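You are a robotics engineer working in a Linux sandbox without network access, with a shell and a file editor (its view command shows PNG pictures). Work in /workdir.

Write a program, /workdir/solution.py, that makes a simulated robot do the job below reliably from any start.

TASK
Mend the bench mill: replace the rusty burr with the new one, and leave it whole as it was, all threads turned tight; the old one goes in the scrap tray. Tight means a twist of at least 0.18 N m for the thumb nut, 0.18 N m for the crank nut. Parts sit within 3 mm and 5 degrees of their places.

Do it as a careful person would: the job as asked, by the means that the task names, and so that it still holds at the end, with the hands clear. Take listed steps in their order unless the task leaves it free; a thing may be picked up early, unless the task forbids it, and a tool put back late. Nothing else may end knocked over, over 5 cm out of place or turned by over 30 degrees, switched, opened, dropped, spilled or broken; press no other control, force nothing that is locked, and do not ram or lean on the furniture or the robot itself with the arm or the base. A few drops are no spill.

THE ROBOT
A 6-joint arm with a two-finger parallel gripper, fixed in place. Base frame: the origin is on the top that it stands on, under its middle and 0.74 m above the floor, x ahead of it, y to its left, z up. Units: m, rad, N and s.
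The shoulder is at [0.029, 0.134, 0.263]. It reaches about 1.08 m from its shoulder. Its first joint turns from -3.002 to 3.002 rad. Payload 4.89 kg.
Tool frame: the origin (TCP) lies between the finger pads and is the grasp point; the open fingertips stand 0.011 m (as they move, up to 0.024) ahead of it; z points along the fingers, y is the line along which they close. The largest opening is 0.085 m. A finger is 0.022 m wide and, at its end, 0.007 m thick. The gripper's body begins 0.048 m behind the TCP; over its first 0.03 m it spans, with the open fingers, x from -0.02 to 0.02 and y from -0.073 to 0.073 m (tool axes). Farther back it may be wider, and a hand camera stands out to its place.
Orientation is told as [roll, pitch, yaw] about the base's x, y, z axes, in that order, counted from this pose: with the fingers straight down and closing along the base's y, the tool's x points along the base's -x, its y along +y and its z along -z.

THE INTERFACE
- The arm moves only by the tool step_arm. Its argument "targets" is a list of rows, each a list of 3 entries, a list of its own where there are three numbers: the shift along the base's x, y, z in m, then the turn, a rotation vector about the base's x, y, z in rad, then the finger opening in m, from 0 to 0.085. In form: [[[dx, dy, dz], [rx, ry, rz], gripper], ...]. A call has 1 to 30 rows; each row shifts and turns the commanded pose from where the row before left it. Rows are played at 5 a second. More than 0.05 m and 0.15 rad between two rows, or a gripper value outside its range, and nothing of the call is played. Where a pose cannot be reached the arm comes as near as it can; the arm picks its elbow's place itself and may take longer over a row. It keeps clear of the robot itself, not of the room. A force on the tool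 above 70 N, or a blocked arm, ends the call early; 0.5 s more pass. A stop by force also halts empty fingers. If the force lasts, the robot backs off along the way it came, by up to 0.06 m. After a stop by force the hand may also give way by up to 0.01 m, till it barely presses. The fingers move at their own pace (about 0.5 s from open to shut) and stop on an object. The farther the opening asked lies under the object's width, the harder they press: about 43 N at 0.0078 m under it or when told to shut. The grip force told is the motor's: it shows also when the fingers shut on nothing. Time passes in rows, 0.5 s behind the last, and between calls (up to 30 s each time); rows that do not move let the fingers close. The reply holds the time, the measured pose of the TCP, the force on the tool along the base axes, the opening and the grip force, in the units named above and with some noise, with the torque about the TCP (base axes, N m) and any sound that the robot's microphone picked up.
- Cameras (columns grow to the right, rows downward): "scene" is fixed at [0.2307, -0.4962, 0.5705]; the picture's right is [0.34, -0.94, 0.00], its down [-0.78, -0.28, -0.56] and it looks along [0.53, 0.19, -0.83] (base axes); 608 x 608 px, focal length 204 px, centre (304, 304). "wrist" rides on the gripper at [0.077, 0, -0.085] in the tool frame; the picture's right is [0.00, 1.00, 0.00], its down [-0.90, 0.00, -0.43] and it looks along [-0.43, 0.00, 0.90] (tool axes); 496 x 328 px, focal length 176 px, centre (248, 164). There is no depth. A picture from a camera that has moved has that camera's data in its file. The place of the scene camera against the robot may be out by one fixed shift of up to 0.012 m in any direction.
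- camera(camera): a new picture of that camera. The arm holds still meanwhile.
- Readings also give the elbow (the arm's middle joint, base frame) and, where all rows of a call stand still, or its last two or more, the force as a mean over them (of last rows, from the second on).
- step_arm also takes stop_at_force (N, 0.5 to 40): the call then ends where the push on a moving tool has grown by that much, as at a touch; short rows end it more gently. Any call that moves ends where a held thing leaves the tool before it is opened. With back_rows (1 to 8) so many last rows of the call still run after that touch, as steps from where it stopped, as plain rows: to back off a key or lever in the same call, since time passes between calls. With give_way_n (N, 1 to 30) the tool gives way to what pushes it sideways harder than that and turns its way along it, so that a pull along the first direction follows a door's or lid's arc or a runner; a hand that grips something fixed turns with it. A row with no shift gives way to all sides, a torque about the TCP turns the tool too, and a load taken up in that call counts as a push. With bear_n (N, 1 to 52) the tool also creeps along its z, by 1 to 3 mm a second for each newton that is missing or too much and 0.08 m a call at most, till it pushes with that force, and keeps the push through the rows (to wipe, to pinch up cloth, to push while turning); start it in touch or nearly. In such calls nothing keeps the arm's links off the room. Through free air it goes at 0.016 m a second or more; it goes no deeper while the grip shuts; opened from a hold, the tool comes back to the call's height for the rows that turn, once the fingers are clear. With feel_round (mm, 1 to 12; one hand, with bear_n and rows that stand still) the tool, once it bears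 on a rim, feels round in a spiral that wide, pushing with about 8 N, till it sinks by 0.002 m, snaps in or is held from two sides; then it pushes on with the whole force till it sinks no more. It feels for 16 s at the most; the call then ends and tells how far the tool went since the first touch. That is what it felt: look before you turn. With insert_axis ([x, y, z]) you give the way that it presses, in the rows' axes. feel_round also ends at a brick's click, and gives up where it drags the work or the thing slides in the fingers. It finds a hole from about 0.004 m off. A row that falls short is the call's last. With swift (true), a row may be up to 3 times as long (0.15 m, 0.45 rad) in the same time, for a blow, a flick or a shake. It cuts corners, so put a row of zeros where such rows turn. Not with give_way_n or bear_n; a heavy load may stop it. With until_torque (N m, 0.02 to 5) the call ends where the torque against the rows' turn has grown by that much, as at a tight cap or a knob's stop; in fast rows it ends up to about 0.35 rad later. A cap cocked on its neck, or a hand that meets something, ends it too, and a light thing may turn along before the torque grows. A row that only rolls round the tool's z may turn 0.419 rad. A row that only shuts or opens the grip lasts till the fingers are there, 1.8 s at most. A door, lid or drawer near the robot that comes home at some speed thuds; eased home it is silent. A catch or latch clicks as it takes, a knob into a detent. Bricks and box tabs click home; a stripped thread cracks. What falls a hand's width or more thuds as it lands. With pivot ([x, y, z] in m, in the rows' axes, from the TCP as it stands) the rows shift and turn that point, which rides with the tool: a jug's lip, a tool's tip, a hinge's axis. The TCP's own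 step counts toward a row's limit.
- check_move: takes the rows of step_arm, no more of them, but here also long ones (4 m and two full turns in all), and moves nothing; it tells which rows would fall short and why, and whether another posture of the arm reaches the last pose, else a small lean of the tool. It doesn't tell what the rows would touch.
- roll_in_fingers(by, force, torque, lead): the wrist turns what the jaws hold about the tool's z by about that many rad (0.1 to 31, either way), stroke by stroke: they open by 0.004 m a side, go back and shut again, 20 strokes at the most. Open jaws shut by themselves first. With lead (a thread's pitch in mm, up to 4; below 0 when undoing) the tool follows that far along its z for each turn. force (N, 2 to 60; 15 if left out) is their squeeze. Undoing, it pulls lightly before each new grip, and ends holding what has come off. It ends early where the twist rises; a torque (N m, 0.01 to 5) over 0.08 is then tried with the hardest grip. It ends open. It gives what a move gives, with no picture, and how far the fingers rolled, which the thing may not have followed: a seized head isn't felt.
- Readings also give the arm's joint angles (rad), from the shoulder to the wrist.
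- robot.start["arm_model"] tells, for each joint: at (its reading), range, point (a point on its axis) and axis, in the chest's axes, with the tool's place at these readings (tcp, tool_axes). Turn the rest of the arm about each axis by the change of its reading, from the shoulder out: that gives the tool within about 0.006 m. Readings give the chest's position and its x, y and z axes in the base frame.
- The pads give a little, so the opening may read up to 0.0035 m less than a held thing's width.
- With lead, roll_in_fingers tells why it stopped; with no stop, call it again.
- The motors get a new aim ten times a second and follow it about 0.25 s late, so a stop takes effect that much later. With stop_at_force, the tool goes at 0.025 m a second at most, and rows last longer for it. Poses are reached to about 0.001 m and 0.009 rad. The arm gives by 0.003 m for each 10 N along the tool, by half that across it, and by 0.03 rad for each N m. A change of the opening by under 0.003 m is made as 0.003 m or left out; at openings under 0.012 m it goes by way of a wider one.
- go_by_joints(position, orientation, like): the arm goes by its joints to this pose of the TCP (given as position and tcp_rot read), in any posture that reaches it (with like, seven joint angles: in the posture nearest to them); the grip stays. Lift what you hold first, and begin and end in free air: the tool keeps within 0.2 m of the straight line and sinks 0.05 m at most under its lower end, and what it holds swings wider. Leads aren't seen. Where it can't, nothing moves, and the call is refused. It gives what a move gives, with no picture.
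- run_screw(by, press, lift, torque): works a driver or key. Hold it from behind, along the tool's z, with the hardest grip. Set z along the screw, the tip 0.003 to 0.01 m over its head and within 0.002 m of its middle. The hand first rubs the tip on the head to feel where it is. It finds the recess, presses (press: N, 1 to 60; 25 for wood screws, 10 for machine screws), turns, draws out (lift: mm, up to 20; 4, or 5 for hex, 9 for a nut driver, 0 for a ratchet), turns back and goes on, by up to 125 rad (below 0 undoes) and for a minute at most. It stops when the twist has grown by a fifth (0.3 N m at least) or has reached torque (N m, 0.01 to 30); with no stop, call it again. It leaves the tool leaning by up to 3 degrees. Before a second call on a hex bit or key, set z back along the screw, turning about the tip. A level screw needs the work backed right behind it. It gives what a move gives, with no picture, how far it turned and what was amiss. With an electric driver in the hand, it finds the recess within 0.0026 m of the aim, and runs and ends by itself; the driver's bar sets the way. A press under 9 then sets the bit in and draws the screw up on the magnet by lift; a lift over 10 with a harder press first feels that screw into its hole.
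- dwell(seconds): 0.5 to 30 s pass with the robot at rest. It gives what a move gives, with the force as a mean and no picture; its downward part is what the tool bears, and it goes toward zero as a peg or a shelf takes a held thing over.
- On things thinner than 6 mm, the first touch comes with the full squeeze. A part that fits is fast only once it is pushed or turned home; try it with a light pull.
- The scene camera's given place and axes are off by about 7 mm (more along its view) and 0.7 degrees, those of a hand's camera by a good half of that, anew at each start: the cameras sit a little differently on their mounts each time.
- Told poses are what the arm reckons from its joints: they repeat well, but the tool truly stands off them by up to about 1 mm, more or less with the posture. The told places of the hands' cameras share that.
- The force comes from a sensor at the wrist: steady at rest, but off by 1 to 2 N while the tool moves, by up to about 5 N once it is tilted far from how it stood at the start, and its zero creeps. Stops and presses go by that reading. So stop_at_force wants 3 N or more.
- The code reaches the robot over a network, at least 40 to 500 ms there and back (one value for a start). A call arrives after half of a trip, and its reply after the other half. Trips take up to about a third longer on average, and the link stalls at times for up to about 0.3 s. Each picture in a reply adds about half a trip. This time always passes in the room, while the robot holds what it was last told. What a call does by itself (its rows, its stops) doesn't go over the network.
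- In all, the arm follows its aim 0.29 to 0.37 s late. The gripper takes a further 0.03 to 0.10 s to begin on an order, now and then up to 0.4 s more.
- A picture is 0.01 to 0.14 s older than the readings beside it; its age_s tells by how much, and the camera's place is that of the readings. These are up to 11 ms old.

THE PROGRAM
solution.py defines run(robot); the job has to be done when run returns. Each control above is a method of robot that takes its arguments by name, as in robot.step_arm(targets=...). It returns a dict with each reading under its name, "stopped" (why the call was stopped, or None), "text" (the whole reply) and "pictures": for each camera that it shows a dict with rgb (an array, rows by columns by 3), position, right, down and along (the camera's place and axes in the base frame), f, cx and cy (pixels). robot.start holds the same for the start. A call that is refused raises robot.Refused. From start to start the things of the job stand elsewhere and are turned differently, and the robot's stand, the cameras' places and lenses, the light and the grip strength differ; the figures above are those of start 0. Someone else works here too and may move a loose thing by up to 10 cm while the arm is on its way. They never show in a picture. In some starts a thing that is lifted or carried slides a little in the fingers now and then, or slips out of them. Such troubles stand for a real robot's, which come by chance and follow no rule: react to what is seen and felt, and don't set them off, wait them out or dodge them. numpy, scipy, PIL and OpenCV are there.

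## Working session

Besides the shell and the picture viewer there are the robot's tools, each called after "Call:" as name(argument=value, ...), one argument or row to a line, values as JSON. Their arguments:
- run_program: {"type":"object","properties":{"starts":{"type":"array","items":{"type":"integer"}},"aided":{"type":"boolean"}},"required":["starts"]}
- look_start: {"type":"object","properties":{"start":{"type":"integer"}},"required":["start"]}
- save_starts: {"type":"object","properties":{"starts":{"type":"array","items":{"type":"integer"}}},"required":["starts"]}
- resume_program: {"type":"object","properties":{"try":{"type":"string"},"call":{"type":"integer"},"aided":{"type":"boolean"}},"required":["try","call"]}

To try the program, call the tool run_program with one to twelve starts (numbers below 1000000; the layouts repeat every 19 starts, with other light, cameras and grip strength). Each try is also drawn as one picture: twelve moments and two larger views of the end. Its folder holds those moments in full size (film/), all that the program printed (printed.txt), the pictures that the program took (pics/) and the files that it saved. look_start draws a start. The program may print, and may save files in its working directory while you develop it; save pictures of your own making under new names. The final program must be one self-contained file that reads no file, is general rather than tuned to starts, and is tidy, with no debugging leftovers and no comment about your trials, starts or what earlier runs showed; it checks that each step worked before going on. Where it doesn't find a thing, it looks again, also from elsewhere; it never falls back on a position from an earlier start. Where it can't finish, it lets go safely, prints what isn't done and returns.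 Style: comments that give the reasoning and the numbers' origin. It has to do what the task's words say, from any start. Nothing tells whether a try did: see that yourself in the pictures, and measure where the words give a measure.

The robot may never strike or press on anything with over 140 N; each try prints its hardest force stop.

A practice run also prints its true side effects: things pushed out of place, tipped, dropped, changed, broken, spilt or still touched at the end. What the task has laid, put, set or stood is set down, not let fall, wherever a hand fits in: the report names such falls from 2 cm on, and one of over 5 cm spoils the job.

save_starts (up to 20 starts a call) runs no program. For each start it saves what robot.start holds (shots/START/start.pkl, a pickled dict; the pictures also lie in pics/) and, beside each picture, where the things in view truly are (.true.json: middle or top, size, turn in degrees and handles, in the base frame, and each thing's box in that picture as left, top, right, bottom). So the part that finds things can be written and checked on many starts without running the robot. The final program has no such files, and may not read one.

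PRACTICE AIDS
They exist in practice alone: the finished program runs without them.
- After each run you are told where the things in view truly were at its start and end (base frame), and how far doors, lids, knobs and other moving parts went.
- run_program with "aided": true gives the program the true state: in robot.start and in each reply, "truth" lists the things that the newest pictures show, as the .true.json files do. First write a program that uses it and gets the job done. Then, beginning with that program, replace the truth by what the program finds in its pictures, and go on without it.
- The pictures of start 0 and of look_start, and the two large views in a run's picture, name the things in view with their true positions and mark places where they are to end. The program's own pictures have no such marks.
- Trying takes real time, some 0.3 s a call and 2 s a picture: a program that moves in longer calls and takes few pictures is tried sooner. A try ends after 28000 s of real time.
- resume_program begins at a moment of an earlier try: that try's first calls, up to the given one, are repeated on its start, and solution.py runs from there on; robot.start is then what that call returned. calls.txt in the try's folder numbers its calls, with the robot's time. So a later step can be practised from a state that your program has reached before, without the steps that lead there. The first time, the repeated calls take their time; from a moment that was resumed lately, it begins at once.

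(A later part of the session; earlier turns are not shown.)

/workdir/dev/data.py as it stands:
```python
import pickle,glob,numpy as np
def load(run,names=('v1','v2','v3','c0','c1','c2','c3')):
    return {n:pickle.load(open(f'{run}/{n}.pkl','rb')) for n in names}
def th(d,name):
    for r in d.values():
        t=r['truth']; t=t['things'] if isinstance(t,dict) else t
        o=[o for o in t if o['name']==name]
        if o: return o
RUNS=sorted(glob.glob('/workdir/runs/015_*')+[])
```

View /workdir/runs/054_start509/film.png

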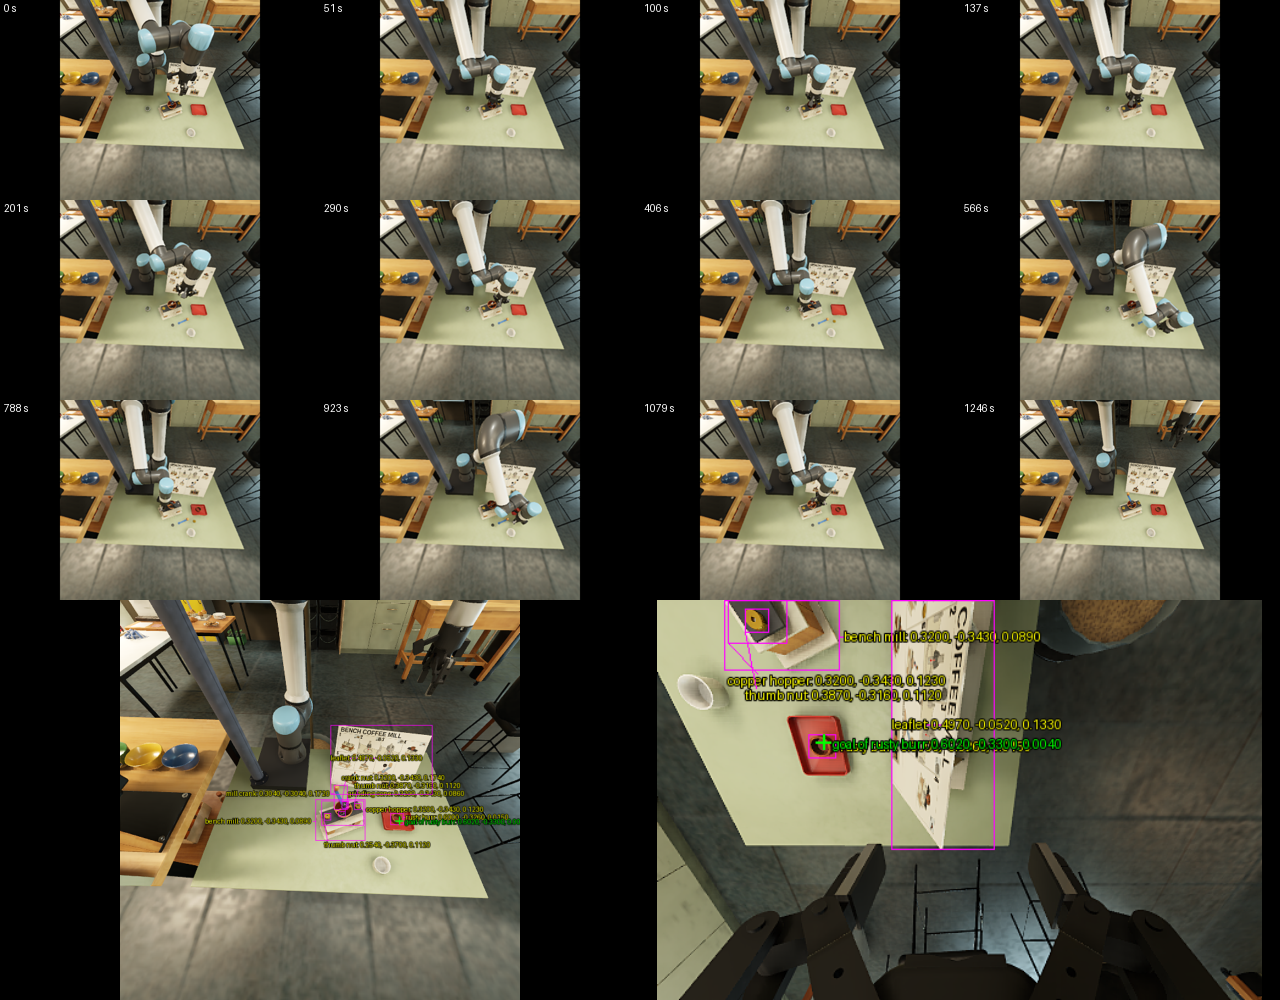

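View /workdir/runs/054_start502/film.png

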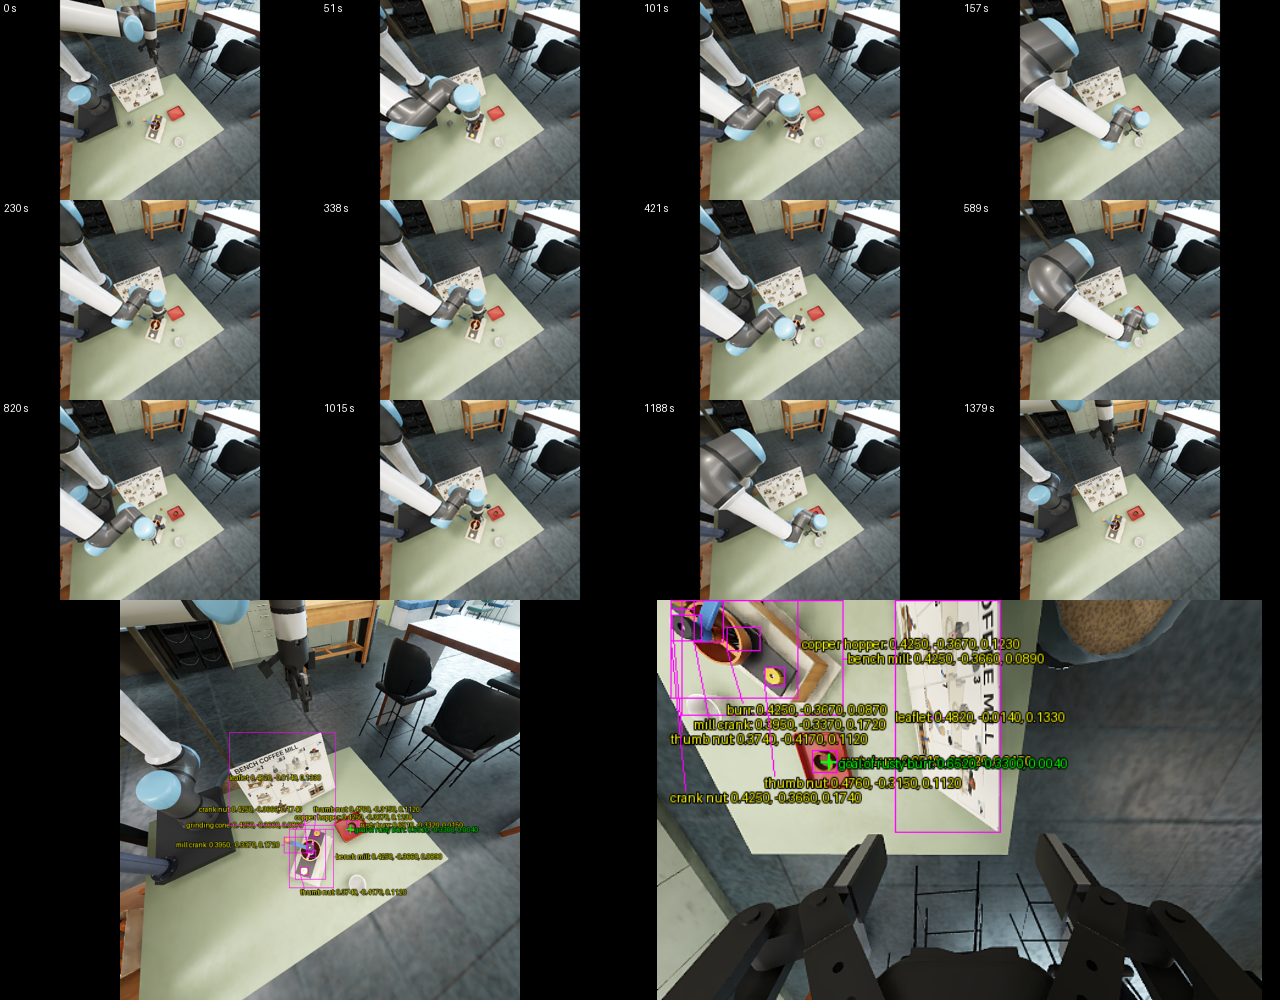

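```bash
cd /workdir; ls runs/054_start509 runs/054_start509/pics | head -80; cat runs/054_start502/printed.txt; grep -n camera runs/054_start502/calls.txt | tail -25
```

```text
runs/054_start509:
calls.txt
film
film.png
pics
printed.txt
solution.py

runs/054_start509/pics:
000_scene.json
000_scene.png
000_wrist.json
000_wrist.png
002_wrist.json
002_wrist.png
005_wrist.json
005_wrist.png
007_wrist.json
007_wrist.png
011_wrist.json
011_wrist.png
014_wrist.json
014_wrist.png
016_wrist.json
016_wrist.png
018_wrist.json
018_wrist.png
021_wrist.json
021_wrist.png
023_wrist.json
023_wrist.png
026_wrist.json
026_wrist.png
076_wrist.json
076_wrist.png
093_wrist.json
093_wrist.png
175_wrist.json
175_wrist.png
252_wrist.json
252_wrist.png
256_wrist.json
256_wrist.png
268_wrist.json
268_wrist.png
271_wrist.json
271_wrist.png
275_wrist.json
275_wrist.png
287_wrist.json
287_wrist.png
289_wrist.json
289_wrist.png
293_wrist.json
293_wrist.png
299_wrist.json
299_wrist.png
306_wrist.json
306_wrist.png
309_wrist.json
309_wrist.png
315_wrist.json
315_wrist.png
322_wrist.json
322_wrist.png
325_wrist.json
325_wrist.png
333_wrist.json
333_wrist.png
413_wrist.json
413_wrist.png
416_wrist.json
416_wrist.png
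424_wrist.json
424_wrist.png
495_wrist.json
495_wrist.png
498_wrist.json
498_wrist.png
503_wrist.json
Trouble: the crank nut is not where the fingers shut.
The mill has its new burr and is whole again; the rusty burr is in the tray.
258:258 711.0 s camera
265:265 730.7 s camera
268:268 735.4 s camera
273:273 748.1 s camera
280:280 764.6 s camera
283:283 769.5 s camera
290:290 786.3 s camera
358:358 950.4 s camera
361:361 955.0 s camera
368:368 970.8 s camera
449:449 1148.4 s camera
452:452 1152.6 s camera
457:457 1164.6 s camera
463:463 1176.4 s camera
466:466 1181.4 s camera
474:474 1201.9 s camera
477:477 1207.1 s camera
479:479 1212.7 s camera
481:481 1218.3 s camera
483:483 1230.5 s camera
486:486 1235.3 s camera
493:493 1251.3 s camera
537:537 1368.0 s camera
538:538 1368.5 s camera
540:540 1373.1 s camera
```

```bash
cd /workdir; python3 - <<'E'
from PIL import Image, ImageDraw
fs=[('509','268'),('509','299'),('502','466'),('502','474')]
im=Image.new('RGB',(2*744,2*492))
for k,(s,n) in enumerate(fs):
    p=Image.open(f'runs/054_start{s}/pics/{n}_wrist.png').convert('RGB').resize((744,492),Image.LANCZOS)
    ImageDraw.Draw(p).text((5,5),f'{s} call {n}',fill=(255,255,0))
    im.paste(p,((k%2)*744,(k//2)*492))
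im.save('/tmp/m.png')
E
```

```text
Traceback (most recent call last):
  File "<stdin>", line 5, in <module>
FileNotFoundError: [Errno 2] No such file or directory: 'runs/054_start502/pics/466_wrist.png'
```

View /tmp/m.png

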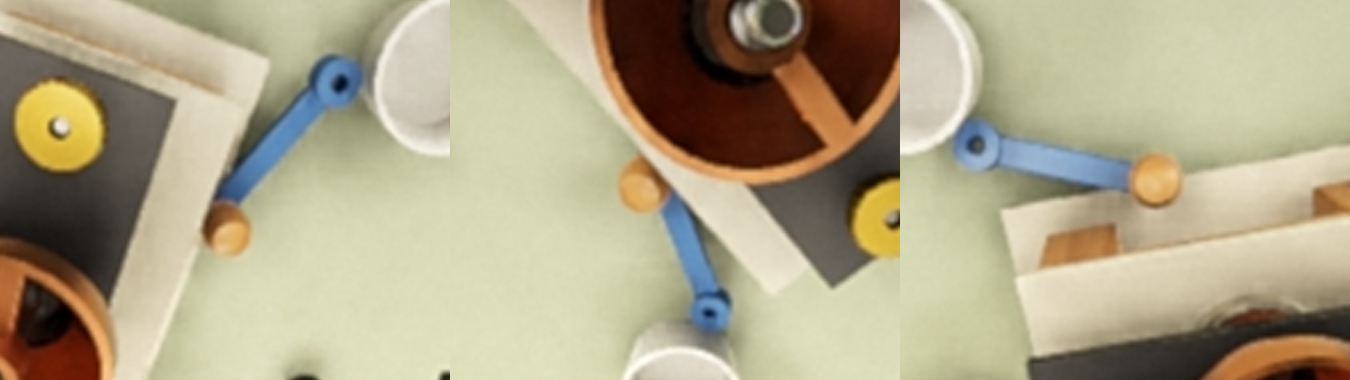

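```bash
cd /workdir; ls runs/054_start502/pics | grep png | tr '\n' ' '; sed -n 462,476p runs/054_start502/calls.txt; ls runs/054_start502/film
```

```text
000_scene.png 000_wrist.png 002_wrist.png 006_wrist.png 009_wrist.png 013_wrist.png 016_wrist.png 018_wrist.png 020_wrist.png 023_wrist.png 025_wrist.png 028_wrist.png 078_wrist.png 093_wrist.png 175_wrist.png 252_wrist.png 256_wrist.png 268_wrist.png 271_wrist.png 275_wrist.png 287_wrist.png 289_wrist.png 295_wrist.png 301_wrist.png 308_wrist.png 312_wrist.png 317_wrist.png 324_wrist.png 327_wrist.png 335_wrist.png 406_wrist.png 409_wrist.png 417_wrist.png 501_wrist.png 504_wrist.png 509_wrist.png 515_wrist.png 518_wrist.png 527_wrist.png 530_wrist.png 532_wrist.png 534_wrist.png 536_wrist.png 539_wrist.png 547_wrist.png 592_wrist.png 593_wrist.png 595_wrist.png 462 1176.2 s step_arm
463 1176.4 s camera
464 1177.0 s check_move
465 1181.1 s step_arm
466 1181.4 s camera
467 1184.0 s step_arm
468 1188.4 s step_arm
469 1189.7 s step_arm
470 1191.1 s step_arm
471 1194.0 s step_arm
472 1196.0 s step_arm
473 1201.7 s step_arm
474 1201.9 s camera
475 1202.9 s check_move
476 1206.8 s step_arm
00_0s.png
01_51s.png
02_101s.png
03_157s.png
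04_230s.png
05_338s.png
06_421s.png
07_589s.png
08_820s.png
09_1015s.png
10_1188s.png
11_1379s.png
```

```bash
cd /workdir; python3 - <<'E'
from PIL import Image, ImageDraw
fs=[('509','256'),('509','299'),('502','518'),('502','527')]
im=Image.new('RGB',(2*744,2*492))
for k,(s,n) in enumerate(fs):
    p=Image.open(f'runs/054_start{s}/pics/{n}_wrist.png').convert('RGB').resize((744,492),Image.LANCZOS)
    ImageDraw.Draw(p).text((5,5),f'{s} pic {n}',fill=(255,255,0))
    im.paste(p,((k%2)*744,(k//2)*492))
im.save('/tmp/m2.png')
E
```

```text
(no output)
```

View /tmp/m2.png

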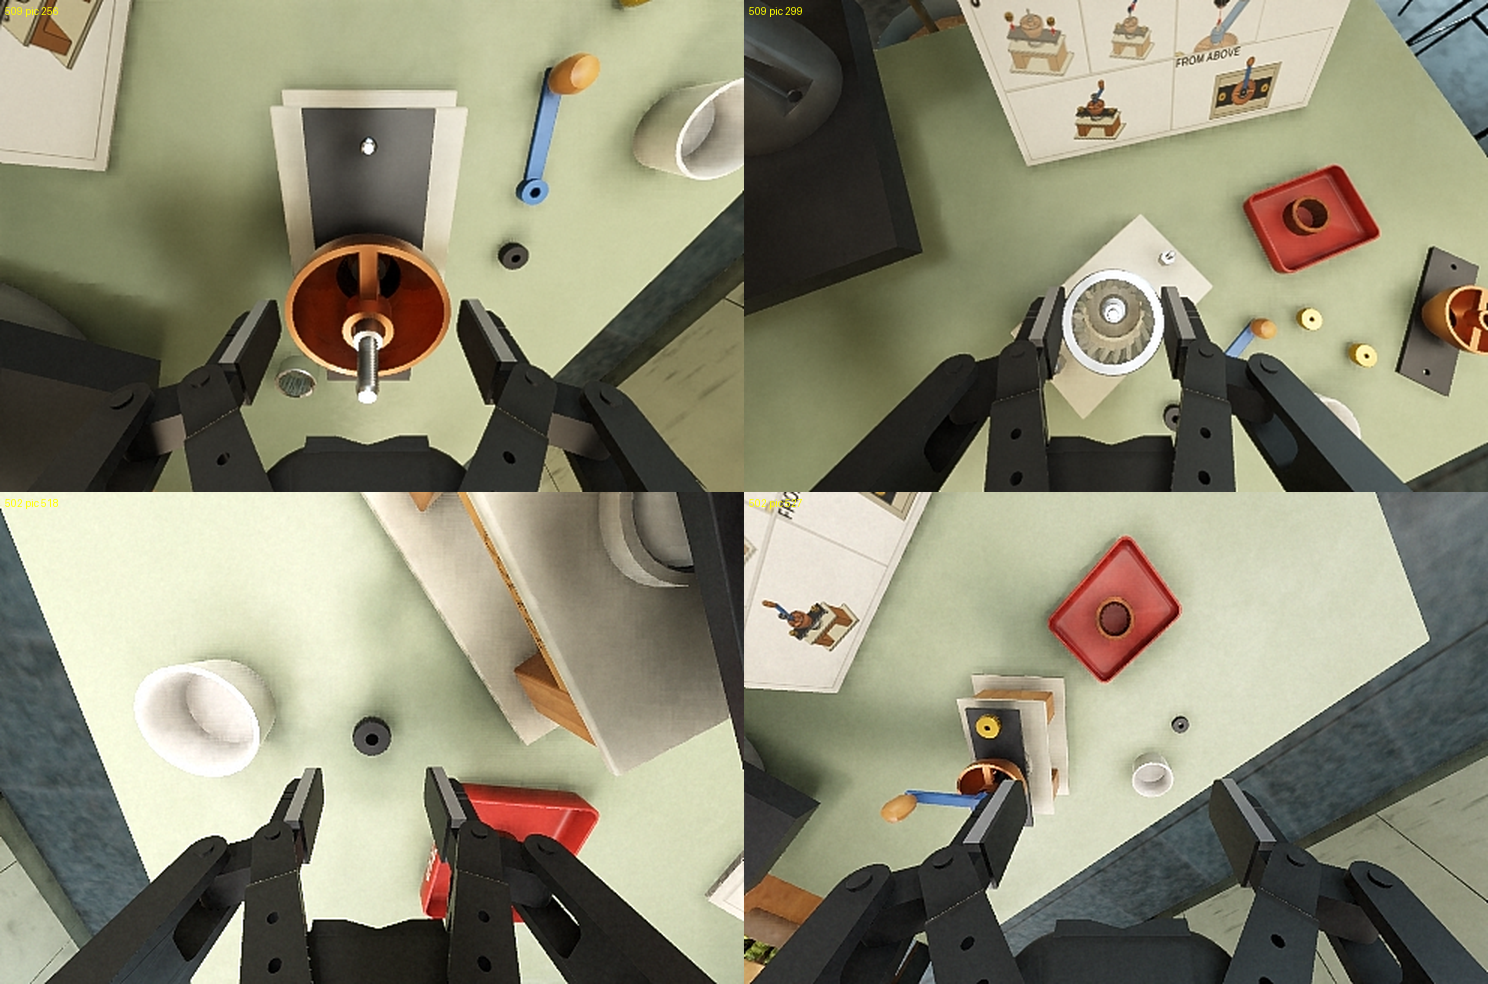

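View /workdir/runs/054_start509/pics/306_wrist.png

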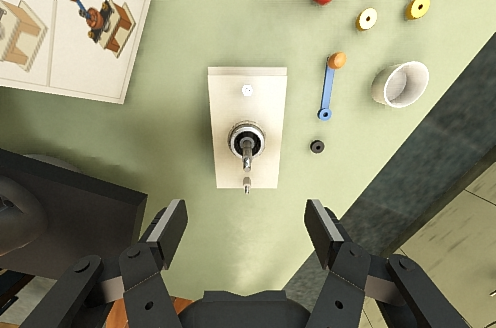

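Call:
run_program(
  starts=[510,511,512,513,514,515,516,517,518],
)

```text
start 510: the program ran to its end; ended at 2053 s after 706 calls; force stops 0; side effects: none; picture: runs/055_start510/film.png
truly, at the start (base frame, m): bench mill middle [0.462, -0.275, 0.089], turned -13.0 degrees; burr middle [0.26, -0.313, 0.011], turned -108.0 degrees; copper hopper middle [0.462, -0.275, 0.123], turned -13.0 degrees; mill crank middle [0.472, -0.233, 0.173], turned 77.0 degrees; thumb nut middle [0.392, -0.258, 0.112], turned -13.0 degrees; thumb nut middle [0.532, -0.292, 0.112], turned -13.0 degrees; crank nut middle [0.462, -0.275, 0.174], turned -13.0 degrees; rusty burr middle [0.462, -0.275, 0.087], turned -13.0 degrees; burr scrap top [0.752, -0.33, 0.004], turned 0.0 degrees; leaflet middle [0.756, 0.023, 0.133], turned 1.0 degrees
truly, at the end (base frame, m): bench mill middle [0.463, -0.274, 0.089], turned -13.0 degrees; burr middle [0.463, -0.274, 0.087], turned -109.0 degrees; copper hopper middle [0.462, -0.274, 0.123], turned -14.0 degrees; mill crank middle [0.472, -0.233, 0.172], turned 77.0 degrees; thumb nut middle [0.393, -0.257, 0.112], turned -114.0 degrees; thumb nut middle [0.533, -0.291, 0.112], turned -100.0 degrees; crank nut middle [0.463, -0.274, 0.174], turned 38.0 degrees; rusty burr middle [0.752, -0.33, 0.015], turned -20.0 degrees; burr scrap top [0.752, -0.33, 0.004], turned 0.0 degrees; leaflet middle [0.756, 0.023, 0.133], turned 1.0 degrees
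Trouble: the rusty burr slipped out of the fingers.
Trouble: the rusty burr lies nowhere loose, so it has dropped onto its post.
Trouble: the rusty burr slipped out of the fingers.
Trouble: the rusty burr lies nowhere loose, so it has dropped onto its post.
The mill has its new burr and is whole again; the rusty burr is in the tray.

start 511: the program ran to its end; ended at 1321 s after 519 calls; force stops 0; side effects: none; picture: runs/055_start511/film.png
truly, at the start (base frame, m): bench mill middle [0.41, -0.4, 0.089], turned -33.0 degrees; grinding cone middle [0.41, -0.4, 0.086], turned -33.0 degrees; burr middle [0.205, -0.38, 0.011], turned 43.0 degrees; copper hopper middle [0.41, -0.4, 0.123], turned -33.0 degrees; mill crank middle [0.433, -0.365, 0.173], turned 57.0 degrees; thumb nut middle [0.35, -0.361, 0.112], turned -33.0 degrees; thumb nut middle [0.471, -0.439, 0.112], turned -33.0 degrees; crank nut middle [0.41, -0.4, 0.174], turned -33.0 degrees; rusty burr middle [0.41, -0.4, 0.087], turned -33.0 degrees; burr scrap top [0.652, -0.38, 0.004], turned 0.0 degrees; leaflet middle [0.52, -0.094, 0.133], turned 20.0 degrees; scrap tray middle [0.652, -0.38, 0.013], turned 0.0 degrees; white grounds cup middle [0.537, -0.595, 0.019], turned -14.0 degrees
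truly, at the end (base frame, m): bench mill middle [0.409, -0.398, 0.089], turned -34.0 degrees; grinding cone middle [0.409, -0.398, 0.086], turned -34.0 degrees; burr middle [0.409, -0.399, 0.087], turned -48.0 degrees; copper hopper middle [0.409, -0.398, 0.123], turned -34.0 degrees; mill crank middle [0.43, -0.362, 0.172], turned 60.0 degrees; thumb nut middle [0.349, -0.358, 0.112], turned -61.0 degrees; thumb nut middle [0.469, -0.438, 0.112], turned -89.0 degrees; crank nut middle [0.409, -0.398, 0.174], turned -72.0 degrees; rusty burr middle [0.649, -0.376, 0.015], turned -4.0 degrees; burr scrap top [0.652, -0.38, 0.004], turned 0.0 degrees; leaflet middle [0.52, -0.094, 0.133], turned 20.0 degrees
Trouble: the new burr is not where the fingers shut.
The mill has its new burr and is whole again; the rusty burr is in the tray.

start 512: the program ran to its end; ended at 1465 s after 613 calls; force stops 0; side effects: none; picture: runs/055_start512/film.png
truly, at the start (base frame, m): bench mill middle [0.532, -0.411, 0.089], turned 16.0 degrees; burr middle [0.261, -0.354, 0.011], turned 57.0 degrees; copper hopper middle [0.532, -0.411, 0.123], turned 16.0 degrees; mill crank middle [0.52, -0.37, 0.173], turned 106.0 degrees; thumb nut middle [0.463, -0.431, 0.112], turned 16.0 degrees; thumb nut middle [0.601, -0.392, 0.112], turned 16.0 degrees; crank nut middle [0.532, -0.411, 0.174], turned 16.0 degrees; rusty burr middle [0.532, -0.411, 0.087], turned 16.0 degrees; burr scrap top [0.752, -0.38, 0.004], turned 0.0 degrees
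truly, at the end (base frame, m): bench mill middle [0.531, -0.41, 0.089], turned 16.0 degrees; burr middle [0.531, -0.41, 0.087], turned 127.0 degrees; copper hopper middle [0.531, -0.409, 0.123], turned 16.0 degrees; mill crank middle [0.519, -0.37, 0.172], turned 107.0 degrees; thumb nut middle [0.462, -0.429, 0.112], turned -5.0 degrees; thumb nut middle [0.601, -0.39, 0.112], turned -10.0 degrees; crank nut middle [0.531, -0.41, 0.174], turned -174.0 degrees; rusty burr middle [0.752, -0.378, 0.015], turned -2.0 degrees; burr scrap top [0.752, -0.38, 0.004], turned 0.0 degrees; leaflet middle [0.784, -0.129, 0.133], turned 18.0 degrees
Trouble: the rusty burr slipped out of the fingers.
Trouble: the rusty burr lies nowhere loose, so it has dropped onto its post.
Trouble: the new burr is not where the fingers shut.
Trouble: the new burr slipped out of the fingers.
The mill has its new burr and is whole again; the rusty burr is in the tray.

start 513: the program ran to its end; ended at 1371 s after 512 calls; force stops 0; side effects: none; picture: runs/055_start513/film.png
truly, at the start (base frame, m): bench mill middle [0.435, -0.452, 0.089], turned -5.0 degrees; grinding cone middle [0.435, -0.452, 0.086], turned -5.0 degrees; burr middle [0.264, -0.538, 0.011], turned 171.0 degrees; copper hopper middle [0.435, -0.452, 0.123], turned -5.0 degrees; mill crank middle [0.438, -0.41, 0.173], turned 85.0 degrees; thumb nut middle [0.363, -0.446, 0.112], turned -5.0 degrees; thumb nut middle [0.507, -0.458, 0.112], turned -5.0 degrees; crank nut middle [0.435, -0.452, 0.174], turned -5.0 degrees; rusty burr middle [0.435, -0.452, 0.087], turned -5.0 degrees; burr scrap top [0.652, -0.38, 0.004], turned 0.0 degrees; leaflet middle [0.461, -0.056, 0.133],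 turned -5.0 degrees
truly, at the end (base frame, m): bench mill middle [0.435, -0.451, 0.089], turned -5.0 degrees; grinding cone middle [0.435, -0.451, 0.086], turned -5.0 degrees; burr middle [0.435, -0.451, 0.087], turned 81.0 degrees; copper hopper middle [0.435, -0.45, 0.123], turned -5.0 degrees; mill crank middle [0.439, -0.409, 0.172], turned 84.0 degrees; thumb nut middle [0.363, -0.445, 0.112], turned -27.0 degrees; thumb nut middle [0.507, -0.457, 0.112], turned 45.0 degrees; crank nut middle [0.435, -0.451, 0.174], turned 179.0 degrees; rusty burr middle [0.65, -0.378, 0.015], turned -5.0 degrees; burr scrap top [0.652, -0.38, 0.004], turned 0.0 degrees; leaflet middle [0.479, -0.066, 0.133], turned -4.0 degrees
The mill has its new burr and is whole again; the rusty burr is in the tray.

start 514: the program ran to its end; ended at 1269 s after 509 calls; force stops 0; side effects: none; picture: runs/055_start514/film.png
truly, at the start (base frame, m): bench mill middle [0.501, -0.326, 0.089], turned -10.0 degrees; burr middle [0.271, -0.344, 0.011], turned 89.0 degrees; copper hopper middle [0.501, -0.326, 0.123], turned -10.0 degrees; mill crank middle [0.508, -0.284, 0.173], turned 80.0 degrees; thumb nut middle [0.43, -0.314, 0.112], turned -10.0 degrees; thumb nut middle [0.572, -0.338, 0.112], turned -10.0 degrees; crank nut middle [0.501, -0.326, 0.174], turned -10.0 degrees; rusty burr middle [0.501, -0.326, 0.087], turned -10.0 degrees; burr scrap top [0.702, -0.33, 0.004], turned 0.0 degrees
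truly, at the end (base frame, m): bench mill middle [0.5, -0.324, 0.089], turned -10.0 degrees; burr middle [0.501, -0.324, 0.087], turned 87.0 degrees; copper hopper middle [0.5, -0.324, 0.123], turned -10.0 degrees; mill crank middle [0.506, -0.282, 0.172], turned 82.0 degrees; thumb nut middle [0.429, -0.311, 0.112], turned -5.0 degrees; thumb nut middle [0.571, -0.337, 0.112], turned 68.0 degrees; crank nut middle [0.5, -0.324, 0.174], turned -158.0 degrees; rusty burr middle [0.701, -0.331, 0.015], turned -32.0 degrees; burr scrap top [0.702, -0.33, 0.004], turned 0.0 degrees; leaflet middle [0.64, -0.006, 0.133], turned -2.0 degrees
The mill has its new burr and is whole again; the rusty burr is in the tray.

start 515: the program ran to its end; ended at 1403 s after 519 calls; force stops 0; side effects: none; picture: runs/055_start515/film.png
truly, at the start (base frame, m): bench mill middle [0.419, -0.402, 0.089], turned -3.0 degrees; grinding cone middle [0.419, -0.402, 0.086], turned -3.0 degrees; burr middle [0.261, -0.229, 0.011], turned -52.0 degrees; copper hopper middle [0.419, -0.402, 0.123], turned -3.0 degrees; mill crank middle [0.422, -0.359, 0.173], turned 87.0 degrees; thumb nut middle [0.348, -0.398, 0.112], turned -3.0 degrees; thumb nut middle [0.491, -0.406, 0.112], turned -3.0 degrees; crank nut middle [0.419, -0.402, 0.174], turned -3.0 degrees; rusty burr middle [0.419, -0.402, 0.087], turned -3.0 degrees; burr scrap top [0.631, -0.239, 0.004], turned 76.0 degrees; scrap tray middle [0.631, -0.239, 0.013], turned 76.0 degrees; white grounds cup middle [0.587, -0.495, 0.019], turned -14.0 degrees
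truly, at the end (base frame, m): bench mill middle [0.419, -0.401, 0.089], turned -3.0 degrees; grinding cone middle [0.419, -0.401, 0.086], turned -3.0 degrees; burr middle [0.419, -0.401, 0.087], turned -90.0 degrees; copper hopper middle [0.419, -0.402, 0.123], turned -3.0 degrees; mill crank middle [0.422, -0.359, 0.172], turned 86.0 degrees; thumb nut middle [0.348, -0.397, 0.112], turned -21.0 degrees; thumb nut middle [0.491, -0.405, 0.112], turned -31.0 degrees; crank nut middle [0.419, -0.401, 0.174], turned 154.0 degrees; rusty burr middle [0.63, -0.237, 0.015], turned -56.0 degrees; burr scrap top [0.631, -0.239, 0.004], turned 76.0 degrees; leaflet middle [0.711, 0.038, 0.133], turned 12.0 degrees
The mill has its new burr and is whole again; the rusty burr is in the tray.

start 516: the program ran to its end; ended at 1343 s after 576 calls; force stops 0; side effects: none; picture: runs/055_start516/film.png
truly, at the start (base frame, m): bench mill middle [0.543, -0.387, 0.089], turned -12.0 degrees; grinding cone middle [0.543, -0.387, 0.086], turned -12.0 degrees; burr middle [0.568, -0.227, 0.011], turned 78.0 degrees; copper hopper middle [0.543, -0.387, 0.123], turned -12.0 degrees; mill crank middle [0.552, -0.345, 0.173], turned 78.0 degrees; thumb nut middle [0.473, -0.372, 0.112], turned -12.0 degrees; thumb nut middle [0.614, -0.402, 0.112], turned -12.0 degrees; crank nut middle [0.543, -0.387, 0.174], turned -12.0 degrees; rusty burr middle [0.543, -0.387, 0.087], turned -12.0 degrees; burr scrap top [0.752, -0.33, 0.004], turned 0.0 degrees
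truly, at the end (base frame, m): bench mill middle [0.543, -0.386, 0.089], turned -12.0 degrees; grinding cone middle [0.543, -0.386, 0.086], turned -12.0 degrees; burr middle [0.543, -0.386, 0.087], turned -6.0 degrees; copper hopper middle [0.543, -0.386, 0.123], turned -12.0 degrees; mill crank middle [0.553, -0.346, 0.172], turned 75.0 degrees; thumb nut middle [0.473, -0.371, 0.112], turned -31.0 degrees; thumb nut middle [0.613, -0.401, 0.112], turned -43.0 degrees; crank nut middle [0.543, -0.386, 0.174], turned 150.0 degrees; rusty burr middle [0.752, -0.326, 0.015], turned -16.0 degrees; burr scrap top [0.752, -0.33, 0.004], turned 0.0 degrees; leaflet middle [0.637, -0.046, 0.133], turned 11.0 degrees
Trouble: the hopper slipped out of the fingers.
Trouble: the new burr does not go home.
Trouble: the new burr does not go home.
The mill has its new burr and is whole again; the rusty burr is in the tray.

start 517: the program ran to its end; ended at 1439 s after 540 calls; force stops 0; side effects: none; picture: runs/055_start517/film.png
truly, at the start (base frame, m): bench mill middle [0.468, -0.367, 0.089], turned 29.0 degrees; grinding cone middle [0.468, -0.367, 0.086], turned 29.0 degrees; burr middle [0.159, -0.434, 0.011], turned -31.0 degrees; copper hopper middle [0.468, -0.367, 0.123], turned 29.0 degrees; mill crank middle [0.447, -0.33, 0.173], turned 119.0 degrees; thumb nut middle [0.405, -0.402, 0.112], turned 29.0 degrees; thumb nut middle [0.531, -0.332, 0.112], turned 29.0 degrees; crank nut middle [0.468, -0.367, 0.174], turned 29.0 degrees; burr scrap top [0.702, -0.38, 0.004], turned 0.0 degrees; leaflet middle [0.726, -0.108, 0.133], turned -7.0 degrees
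truly, at the end (base frame, m): bench mill middle [0.467, -0.366, 0.089], turned 29.0 degrees; grinding cone middle [0.467, -0.366, 0.086], turned 29.0 degrees; burr middle [0.467, -0.366, 0.087], turned -152.0 degrees; copper hopper middle [0.468, -0.366, 0.123], turned 29.0 degrees; mill crank middle [0.447, -0.329, 0.172], turned 118.0 degrees; thumb nut middle [0.404, -0.401, 0.112], turned -4.0 degrees; thumb nut middle [0.53, -0.331, 0.112], turned 22.0 degrees; crank nut middle [0.467, -0.366, 0.174], turned -155.0 degrees; rusty burr middle [0.702, -0.376, 0.015], turned 24.0 degrees; burr scrap top [0.702, -0.38, 0.004], turned 0.0 degrees; leaflet middle [0.726, -0.108, 0.133], turned -7.0 degrees
Trouble: the crank slipped out of the fingers.
The mill has its new burr and is whole again; the rusty burr is in the tray.

start 518: the program ran to its end; ended at 1752 s after 640 calls; force stops 0; side effects: none; picture: runs/055_start518/film.png
truly, at the start (base frame, m): bench mill middle [0.481, -0.373, 0.089], turned 24.0 degrees; grinding cone middle [0.481, -0.373, 0.086], turned 24.0 degrees; burr middle [0.175, -0.312, 0.011], turned -39.0 degrees; copper hopper middle [0.481, -0.373, 0.123], turned 24.0 degrees; mill crank middle [0.464, -0.334, 0.173], turned 114.0 degrees; thumb nut middle [0.415, -0.402, 0.112], turned 24.0 degrees; thumb nut middle [0.547, -0.344, 0.112], turned 24.0 degrees; crank nut middle [0.481, -0.373, 0.174], turned 24.0 degrees; rusty burr middle [0.481, -0.373, 0.087], turned 24.0 degrees; burr scrap top [0.702, -0.38, 0.004], turned 0.0 degrees
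truly, at the end (base frame, m): bench mill middle [0.48, -0.371, 0.089], turned 24.0 degrees; grinding cone middle [0.48, -0.371, 0.086], turned 24.0 degrees; burr middle [0.48, -0.371, 0.087], turned -113.0 degrees; copper hopper middle [0.481, -0.371, 0.123], turned 24.0 degrees; mill crank middle [0.462, -0.333, 0.172], turned 114.0 degrees; thumb nut middle [0.414, -0.4, 0.112], turned 1.0 degrees; thumb nut middle [0.546, -0.342, 0.112], turned -4.0 degrees; crank nut middle [0.48, -0.371, 0.174], turned -176.0 degrees; rusty burr middle [0.701, -0.375, 0.015], turned 8.0 degrees; burr scrap top [0.702, -0.38, 0.004], turned 0.0 degrees; leaflet middle [0.645, -0.078, 0.133], turned 17.0 degrees
Trouble: the new burr slipped out of the fingers.
Trouble: the thumb nut slipped out of the fingers.
The mill has its new burr and is whole again; the rusty burr is in the tray.
```

```bash
cd /workdir; ls runs/055_start516/pics | grep png | tr '\n' ' '; echo; grep -n camera runs/055_start516/calls.txt | tr '\n' ';'; echo; cat dev/lib.py; cat runs/055_start516/pics/002_wrist.json; for r in 511 516 514 510; do ls runs/055_start$r/pics | grep png | tail -4 | tr '\n' ' '; echo; done
```

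```text
000_scene.png 000_wrist.png 002_wrist.png 005_wrist.png 007_wrist.png 010_wrist.png 012_wrist.png 014_wrist.png 017_wrist.png 019_wrist.png 022_wrist.png 072_wrist.png 088_wrist.png 168_wrist.png 245_wrist.png 250_wrist.png 260_wrist.png 264_wrist.png 266_wrist.png 268_wrist.png 270_wrist.png 273_wrist.png 278_wrist.png 289_wrist.png 291_wrist.png 297_wrist.png 303_wrist.png 329_wrist.png 332_wrist.png 337_wrist.png 363_wrist.png 366_wrist.png 372_wrist.png 379_wrist.png 382_wrist.png 387_wrist.png 395_wrist.png 398_wrist.png 405_wrist.png 475_wrist.png 478_wrist.png 485_wrist.png 556_wrist.png 559_wrist.png 565_wrist.png 572_wrist.png 575_wrist.png 582_wrist.png 628_wrist.png 629_wrist.png 631_wrist.png 
2:2 4.8 s camera;4:4 9.7 s camera;6:6 13.8 s camera;8:8 16.8 s camera;10:10 18.7 s camera;12:12 20.6 s camera;14:14 22.5 s camera;16:16 25.4 s camera;18:18 35.0 s camera;55:55 148.8 s camera;68:68 181.1 s camera;137:137 360.3 s camera;207:207 537.7 s camera;211:211 547.3 s camera;221:221 566.5 s camera;224:224 570.7 s camera;226:226 575.9 s camera;228:228 581.0 s camera;230:230 590.2 s camera;233:233 594.1 s camera;237:237 606.2 s camera;248:248 628.6 s camera;250:250 632.1 s camera;255:255 648.1 s camera;261:261 662.2 s camera;285:285 706.6 s camera;288:288 710.5 s camera;293:293 722.2 s camera;318:318 768.1 s camera;321:321 772.1 s camera;326:326 783.9 s camera;333:333 803.5 s camera;336:336 807.4 s camera;341:341 818.5 s camera;348:348 833.5 s camera;351:351 837.1 s camera;358:358 852.2 s camera;425:425 1002.7 s camera;428:428 1007.2 s camera;435:435 1020.8 s camera;503:503 1169.5 s camera;506:506 1173.8 s camera;512:512 1190.7 s camera;518:518 1204.5 s camera;521:521 1208.2 s camera;528:528 1223.0 s camera;572:572 1334.1 s camera;573:573 1334.3 s camera;575:575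 1337.8 s camera;
import sys; sys.path.insert(0,'/workdir/dev')
from data import *
import glob
for f in sorted(glob.glob('/workdir/sol/[0-8]*.py')): exec(compile(open(f).read(),f,'exec'))
np.set_printoptions(precision=2,suppress=True,linewidth=220)
def overlay(view,solids,pose,scale=4,box=None):
    im=cv2.resize(np.clip(view.image,0,255).astype(np.uint8),None,fx=scale,fy=scale,interpolation=cv2.INTER_CUBIC)[...,::-1].copy()
    allp=[]
    for i,pts,px,ac in visible_edges(view,solids,pose):
        seen,st=nearest_edges(view,px,ac,1.5); allp.append(px)
        for a,b,s in zip(px,seen,st):
            cv2.circle(im,tuple(np.round((a+.5)*scale-.5).astype(int)),1,(0,0,255),-1)
            if s>.1: cv2.circle(im,tuple(np.round((b+.5)*scale-.5).astype(int)),0,(255,255,0),-1)
    if box:
        c=(np.vstack(allp).min(0)+np.vstack(allp).max(0))/2*scale; im=cv2.getRectSubPix(im,box,tuple(map(float,c)))
    return im
def covers_from(pic,w=0.085):
    # tool frame from the nominal mount
    A=np.array([pic['right'],pic['down'],pic['along']]).T; M=np.array([[0,1,0],[-.902,0,-.431],[-.431,0,.902]]).T
    R=A@M.T; p=np.array(pic['position'])-R@[0.077,0,-0.085]
    tip=np.interp(w,[0.026,0.05,0.076,0.085],[0.0237,0.0208,0.0142,0.0107])
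    out=[]
    for s in(-1,1):
        out.append(np.vstack([lattice([-.012,.012],[s*w/2,s*(w/2+.009)],[tip]),lattice([-.02,.02],[s*(w/2-.004),s*(w/2+.032)],[tip-.05]),lattice([-.02,.02],[s*.01,s*.07],[-.08])])@R.T+p)
    out.append(lattice([-.02,.025],[-.04,.04],[-.048,-.08])@R.T+p)
    return out
def pk(run,n):
    d=pickle.load(open(f'/workdir/runs/{run}/p{n:04d}.pkl','rb')); a=d['arm']
    hand=[from_tool(p,np.array(a['position']),Rotation.from_euler('xyz',a['tcp_rot'])) for p in hand_shape(a['width'])[:3]]
    R=Rotation.from_euler('xyz',a['tcp_rot'])
    if 'eye' not in d:
        p0=pickle.load(open(f'/workdir/runs/{run}/p0002.pkl','rb')); q=p0['pictures']['wrist']; R0=Rotation.from_euler('xyz',p0['arm']['tcp_rot'])
        d['eye']=(R0.inv().apply(np.array(q['position'])-p0['arm']['position']),(R0.inv()*Rotation.from_matrix(np.array([q['right'],q['down'],q['along']]).T)).as_rotvec())
    v=View(d['pictures']['wrist'],a['position']+R.apply(d['eye'][0]),(R*Rotation.from_rotvec(d['eye'][1])).as_matrix(),d['mount'],hand); t=d.get('truth') or []; t=t['things'] if isinstance(t,dict) else t
    v.truth=t; v.arm=a; v.raw=np.asarray(d['pictures']['wrist']['rgb'],np.uint8); return v
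def zoom(v,centre,size,scale,pts=()):
    c=v.project(np.array(centre,float)); M=np.array([[scale,0,size[0]/2-c[0]*scale],[0,scale,size[1]/2-c[1]*scale]])
    im=cv2.warpAffine(v.raw,M,size,flags=cv2.INTER_CUBIC)[...,::-1].copy()
    for k,P in enumerate(pts):
        for p in v.project(np.array(P,float)): cv2.circle(im,tuple(np.round(M@[*p,1]).astype(int)),1,[(0,0,255),(0,255,0),(255,255,0),(255,0,255)][k%4],-1)
    return im
def grid(ims,cols,out='/tmp/m.png'):
    ims=list(ims)+[ims[0]*0]*(-len(ims)%cols); cv2.imwrite(out,np.vstack([np.hstack(ims[i:i+cols]) for i in range(0,len(ims),cols)]))
import re
def job(run):
    T=open(f'/workdir/runs/{run}/trace.txt').read()
    ns=[int(x) for x in re.findall(r'#(\d+) PIC survey',T)]; nxt=int(re.search(r'#(\d+) PIC (?:hover|pick)',T)[1])
    views=[pk(run,n) for n in ns]; m=pk(run,nxt).mount
    for v in views: v.mount=m
    class A(_Arm):
        def __init__(s,r): s.pivot=np.array([0.06,0.0]); s.shoulder=np.array([0,.134,.263]); s.aim=np.array([.5,-.3,.3]); s.yaw=s.lean=0; s.now={'position':[.6,.26,.35]}
        def reaches(s,*a): return True
    global Arm; Arm=A
    j=Job(None); p=[float(x) for x in re.findall(r'fit survey.*-> \[([^\]]*)\]',T)[-1].split()]
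    j.mill=np.array([p[0]/1e3,p[1]/1e3,np.radians(p[2])])
    j.bench=Bench(views[:-6],views[-6:],j.mill[:2]); j.bench.forget(BODY[1],j.mill); j.views=views; b=j.bench; j.crowded=b.fixed[b.cells(lattice([0.24,0.29],span(-0.2,0.1),[0])[:,:2]+j.arm.pivot)].max()>0.1
    j.tray=search_all(views, TRAY_MARKS, j.mill, TRAY_YAWS)[1]
    return j
_Arm=Arm
def showmap(j,H,pts=(),s=5):
    im=cv2.resize(cv2.applyColorMap((H/0.3*255).astype(np.uint8),cv2.COLORMAP_JET),None,fx=s,fy=s,interpolation=0)
    for p in pts:
        c=((np.array(p[:2])-j.bench.corner)/Bench.CELL+.5)*s; cv2.circle(im,(int(c[1]),int(c[0])),2,(255,255,255),-1)
    return im[::-1,::-1]
{"position": [0.5021, 0.0012, 0.535], "right": [0.0009, 1.0, 0.0009], "down": [0.9022, -0.0012, 0.4313], "along": [0.4313, 0.0005, -0.9022], "f": 175.5, "cx": 248.0, "cy": 164.0, "age_s": 0.035}533_wrist.png 571_wrist.png 572_wrist.png 574_wrist.png 
582_wrist.png 628_wrist.png 629_wrist.png 631_wrist.png 
516_wrist.png 560_wrist.png 561_wrist.png 563_wrist.png 
727_wrist.png 766_wrist.png 767_wrist.png 769_wrist.png 
```

```bash
cd /workdir; cat dev/trace.py; grep -h "crank_error" runs/04[2-6]*/trace.txt | head -60
```

```text
# ---- development tracing only
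import pickle as _pk, functools as _ft, sys as _sys
np.set_printoptions(precision=4, suppress=True, linewidth=250)
_LOG=open('trace.txt','w'); _J={'seen':set()}
def _w(*a): print(*a,file=_LOG,flush=True)
def _stack():
    f=_sys._getframe(2); n=[]
    while f:
        if f.f_code.co_name in Job.__dict__: n.append(f.f_code.co_name)
        f=f.f_back
    return '<'.join(n[:2])
class _Spy:
    def __init__(s,r): s.r=r; s.start=r.start; s.Refused=r.Refused; s.n=0
    def __getattr__(s,k):
        fn=getattr(s.r,k)
        def call(**kw):
            s.n+=1; r=fn(**kw)
            if k=='camera':
                r['pictures']['wrist']['n']=s.n
                _pk.dump(dict(r,arm={a:b for a,b in _J['job'].arm.now.items() if a not in('pictures','truth')},mount=_J['job'].arm.mount.copy(),eye=(_J['job'].arm.eye[0],_J['job'].arm.eye[1].as_rotvec())),open('p%04d.pkl'%s.n,'wb'))
                t=r.get('truth') or []; t=t['things'] if isinstance(t,dict) else t
                ch=[(o['name'],o.get('centre'),o.get('yaw'),o.get('tilt')) for o in t]
                new=[c for c in ch if str(c) not in _J.setdefault('seen',set())]; _J['seen'].update(map(str,ch))
                _w('#%d PIC'%s.n,_stack(),*new)
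            elif k=='step_arm':
                _w('#%d %.1f'%(s.n,r['time_s']),_stack(),np.array(r['position'])*1e3,r['tcp_rot'],'F',r['contact_force'],'Mz',r['moment'][2],'w',r['width'],'j1',r['joint angles'][0],
                   ' '.join(a for a in kw if a!='targets'),(r['stopped'] or '')[:90],r.get('sound',''),r.get('the tool went since the first touch',''))
            return r
        return call
_fit=fit
def fit(views,solids,pose,*a,**k):
    p,q=_fit(views,solids,pose,*a,**k); S=np.array([1e3,1e3,57.2958]); _w('   fit',_stack(),(np.array(pose)*S).round(1),'->',(p*S).round(2),'%.2f'%q,(views[0].mount*1e3).round(1) if len(views)>1 else ''); return p,q
_search=search
def search(*a,**k):
    f=_search(*a,**k); _w('   search',_stack(),[(round(float(s),2),(p*[1e3,1e3,57.3]).round().tolist()) for s,p in f[:2]]); return f
_init=Job.__init__
def _i(s,r): _J['job']=s; _init(s,r)
Job.__init__=_i
_persist=Job.persist
def _p(s,step,*parts):
    _w('==',step.__name__,*[p.name for p in parts]); _pk.dump({k:v for k,v in s.__dict__.items() if k!='arm'}|{'mount':s.arm.mount},open('state%04d.pkl'%s.arm.robot.n,'wb')) if False else None
    return _persist(s,step,*parts)
Job.persist=_p
_ti=Trouble.__init__
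def _t(s,*a): _w('!! TROUBLE',*a); _ti(s,*a)
Trouble.__init__=_t
_run=run
def run(robot):
    _run(_Spy(robot)); print('sim end', _J['job'].arm.now['time_s'])
== crank_error
#1132 PIC hover<crank_error ('burr', [0.425, -0.36, 0.087], 116.0, 0) ('mill crank', [0.443, -0.322, 0.172], 65.0, 0) ('crank nut', [0.426, -0.36, 0.174], -148.0, 0)
   fit hover<crank_error [ 425.7 -360.6  333.9] -> [ 425.33 -360.24  333.82] 0.99 
#1133 PIC crank_error<persist
   fit crank_error<persist [ 425.7 -360.4  333.7] -> [ 425.27 -358.91  334.19] 0.51 
   fit crank_error<persist [ 425.7 -360.4  328.7] -> [ 425.34 -358.82  334.23] 0.54 
   fit crank_error<persist [ 425.7 -360.4  338.7] -> [ 425.97 -358.86  335.4 ] 0.51 
   fit crank_error<persist [ 425.7 -360.4  323.7] -> [ 425.01 -358.95  322.81] 0.35 
   fit crank_error<persist [ 425.7 -360.4  343.7] -> [ 426.95 -359.24  336.95] 0.54 
== crank_error
#567 PIC hover<crank_error ('mill crank', [0.457, -0.306, 0.172], 105.0, 0) ('crank nut', [0.468, -0.346, 0.174], -136.0, 0)
   fit hover<crank_error [ 468.4 -346.    13.5] -> [ 468.2  -345.87   13.29] 0.91 
#568 PIC crank_error<persist
   fit crank_error<persist [ 468.1 -346.1   13.2] -> [ 467.35 -344.99   14.8 ] 0.61 
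   fit crank_error<persist [ 468.1 -346.1    8.2] -> [ 467.26 -345.04   14.65] 0.65 
   fit crank_error<persist [ 468.1 -346.1   18.2] -> [ 467.36 -345.01   14.79] 0.61 
   fit crank_error<persist [ 468.1 -346.1    3.2] -> [ 467.91 -344.75    2.39] 0.38 
   fit crank_error<persist [ 468.1 -346.1   23.2] -> [ 467.37 -344.97   14.82] 0.61 
== crank_error
#520 PIC hover<crank_error ('burr', [0.5, -0.325, 0.087], 87.0, 0) ('mill crank', [0.508, -0.284, 0.172], 80.0, 0) ('thumb nut', [0.429, -0.312, 0.112], -95.0, 0) ('crank nut', [0.5, -0.325, 0.174], -155.0, 0)
   fit hover<crank_error [ 499.9 -324.6  349.9] -> [ 499.96 -324.02  350.24] 0.92 
#521 PIC crank_error<persist
   fit crank_error<persist [ 500.  -324.   350.2] -> [ 499.34 -323.01  349.28] 0.46 
   fit crank_error<persist [ 500.  -324.   345.2] -> [ 499.33 -323.06  349.25] 0.51 
   fit crank_error<persist [ 500.  -324.   355.2] -> [ 499.35 -323.03  349.28] 0.47 
   fit crank_error<persist [ 500.  -324.   340.2] -> [ 499.57 -323.15  338.35] 0.30 
   fit crank_error<persist [ 500.  -324.   360.2] -> [ 502.38 -323.81  364.15] 0.29 
== crank_error
#735 PIC hover<crank_error ('burr', [0.427, -0.362, 0.087], 93.0, 0) ('mill crank', [0.446, -0.325, 0.172], 63.0, 0) ('crank nut', [0.427, -0.362, 0.174], -105.0, 0)
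   fit hover<crank_error [ 427.1 -361.5  334.2] -> [ 426.77 -360.9   333.81] 0.87 
#736 PIC crank_error<persist
   fit crank_error<persist [ 426.8 -360.9  333.8] -> [ 425.93 -360.29  331.46] 0.62 
   fit crank_error<persist [ 426.8 -360.9  328.8] -> [ 426.06 -360.17  331.55] 0.62 
   fit crank_error<persist [ 426.8 -360.9  338.8] -> [ 426.02 -360.25  331.53] 0.62 
   fit crank_error<persist [ 426.8 -360.9  323.8] -> [ 425.62 -360.08  320.9 ] 0.34 
   fit crank_error<persist [ 426.8 -360.9  343.8] -> [ 426.24 -360.46  343.15] 0.32 
== crank_error
#750 PIC hover<crank_error ('mill crank', [0.421, -0.242, 0.172], 90.0, 0) ('thumb nut', [0.35, -0.279, 0.112], -105.0, 0) ('crank nut', [0.422, -0.284, 0.174], 142.0, 0)
   fit hover<crank_error [ 421.8 -284.1   -3.5] -> [ 422.09 -283.68   -3.47] 0.80 
#751 PIC crank_error<persist
   fit crank_error<persist [ 422.  -283.7   -3.3] -> [ 421.25 -283.      0.22] 0.61 
   fit crank_error<persist [ 422.  -283.7   -8.3] -> [ 419.87 -283.03  -13.43] 0.34 
   fit crank_error<persist [ 422.  -283.7    1.7] -> [ 421.23 -283.02    0.19] 0.59 
   fit crank_error<persist [ 422.  -283.7  -13.3] -> [ 423.76 -283.16   -9.84] 0.36 
   fit crank_error<persist [ 422.  -283.7    6.7] -> [ 421.13 -282.97    0.06] 0.61 
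== crank_error
#531 PIC hover<crank_error ('mill crank', [0.432, -0.364, 0.172], 57.0, 0) ('crank nut', [0.41, -0.399, 0.174], -71.0, 0)
   fit hover<crank_error [ 409.9 -399.4  327. ] -> [ 410.1  -398.35  326.63] 0.94 
#532 PIC crank_error<persist
   fit crank_error<persist [ 410.1 -398.4  326.6] -> [ 411.07 -397.34  327.12] 0.58 
   fit crank_error<persist [ 410.1 -398.4  321.6] -> [ 411.09 -397.29  327.1 ] 0.58 
   fit crank_error<persist [ 410.1 -398.4  331.6] -> [ 411.04 -397.32  327.12] 0.59 
   fit crank_error<persist [ 410.1 -398.4  316.6] -> [ 408.36 -396.46  313.18] 0.36 
   fit crank_error<persist [ 410.1 -398.4  336.6] -> [ 412.04 -397.48  339.56] 0.29 
== crank_error
#587 PIC hover<crank_error ('mill crank', [0.47, -0.231, 0.172], 74.0, 0) ('crank nut', [0.459, -0.272, 0.174], -160.0, 0)
   fit hover<crank_error [ 459.  -271.5  344.9] -> [ 458.85 -271.39  345.13] 0.92 
#588 PIC crank_error<persist
   fit crank_error<persist [ 458.9 -271.4  345.1] -> [ 458.88 -270.12  344.91] 0.61 
   fit crank_error<persist [ 458.9 -271.4  340.1] -> [ 458.7  -270.08  344.68] 0.58 
```

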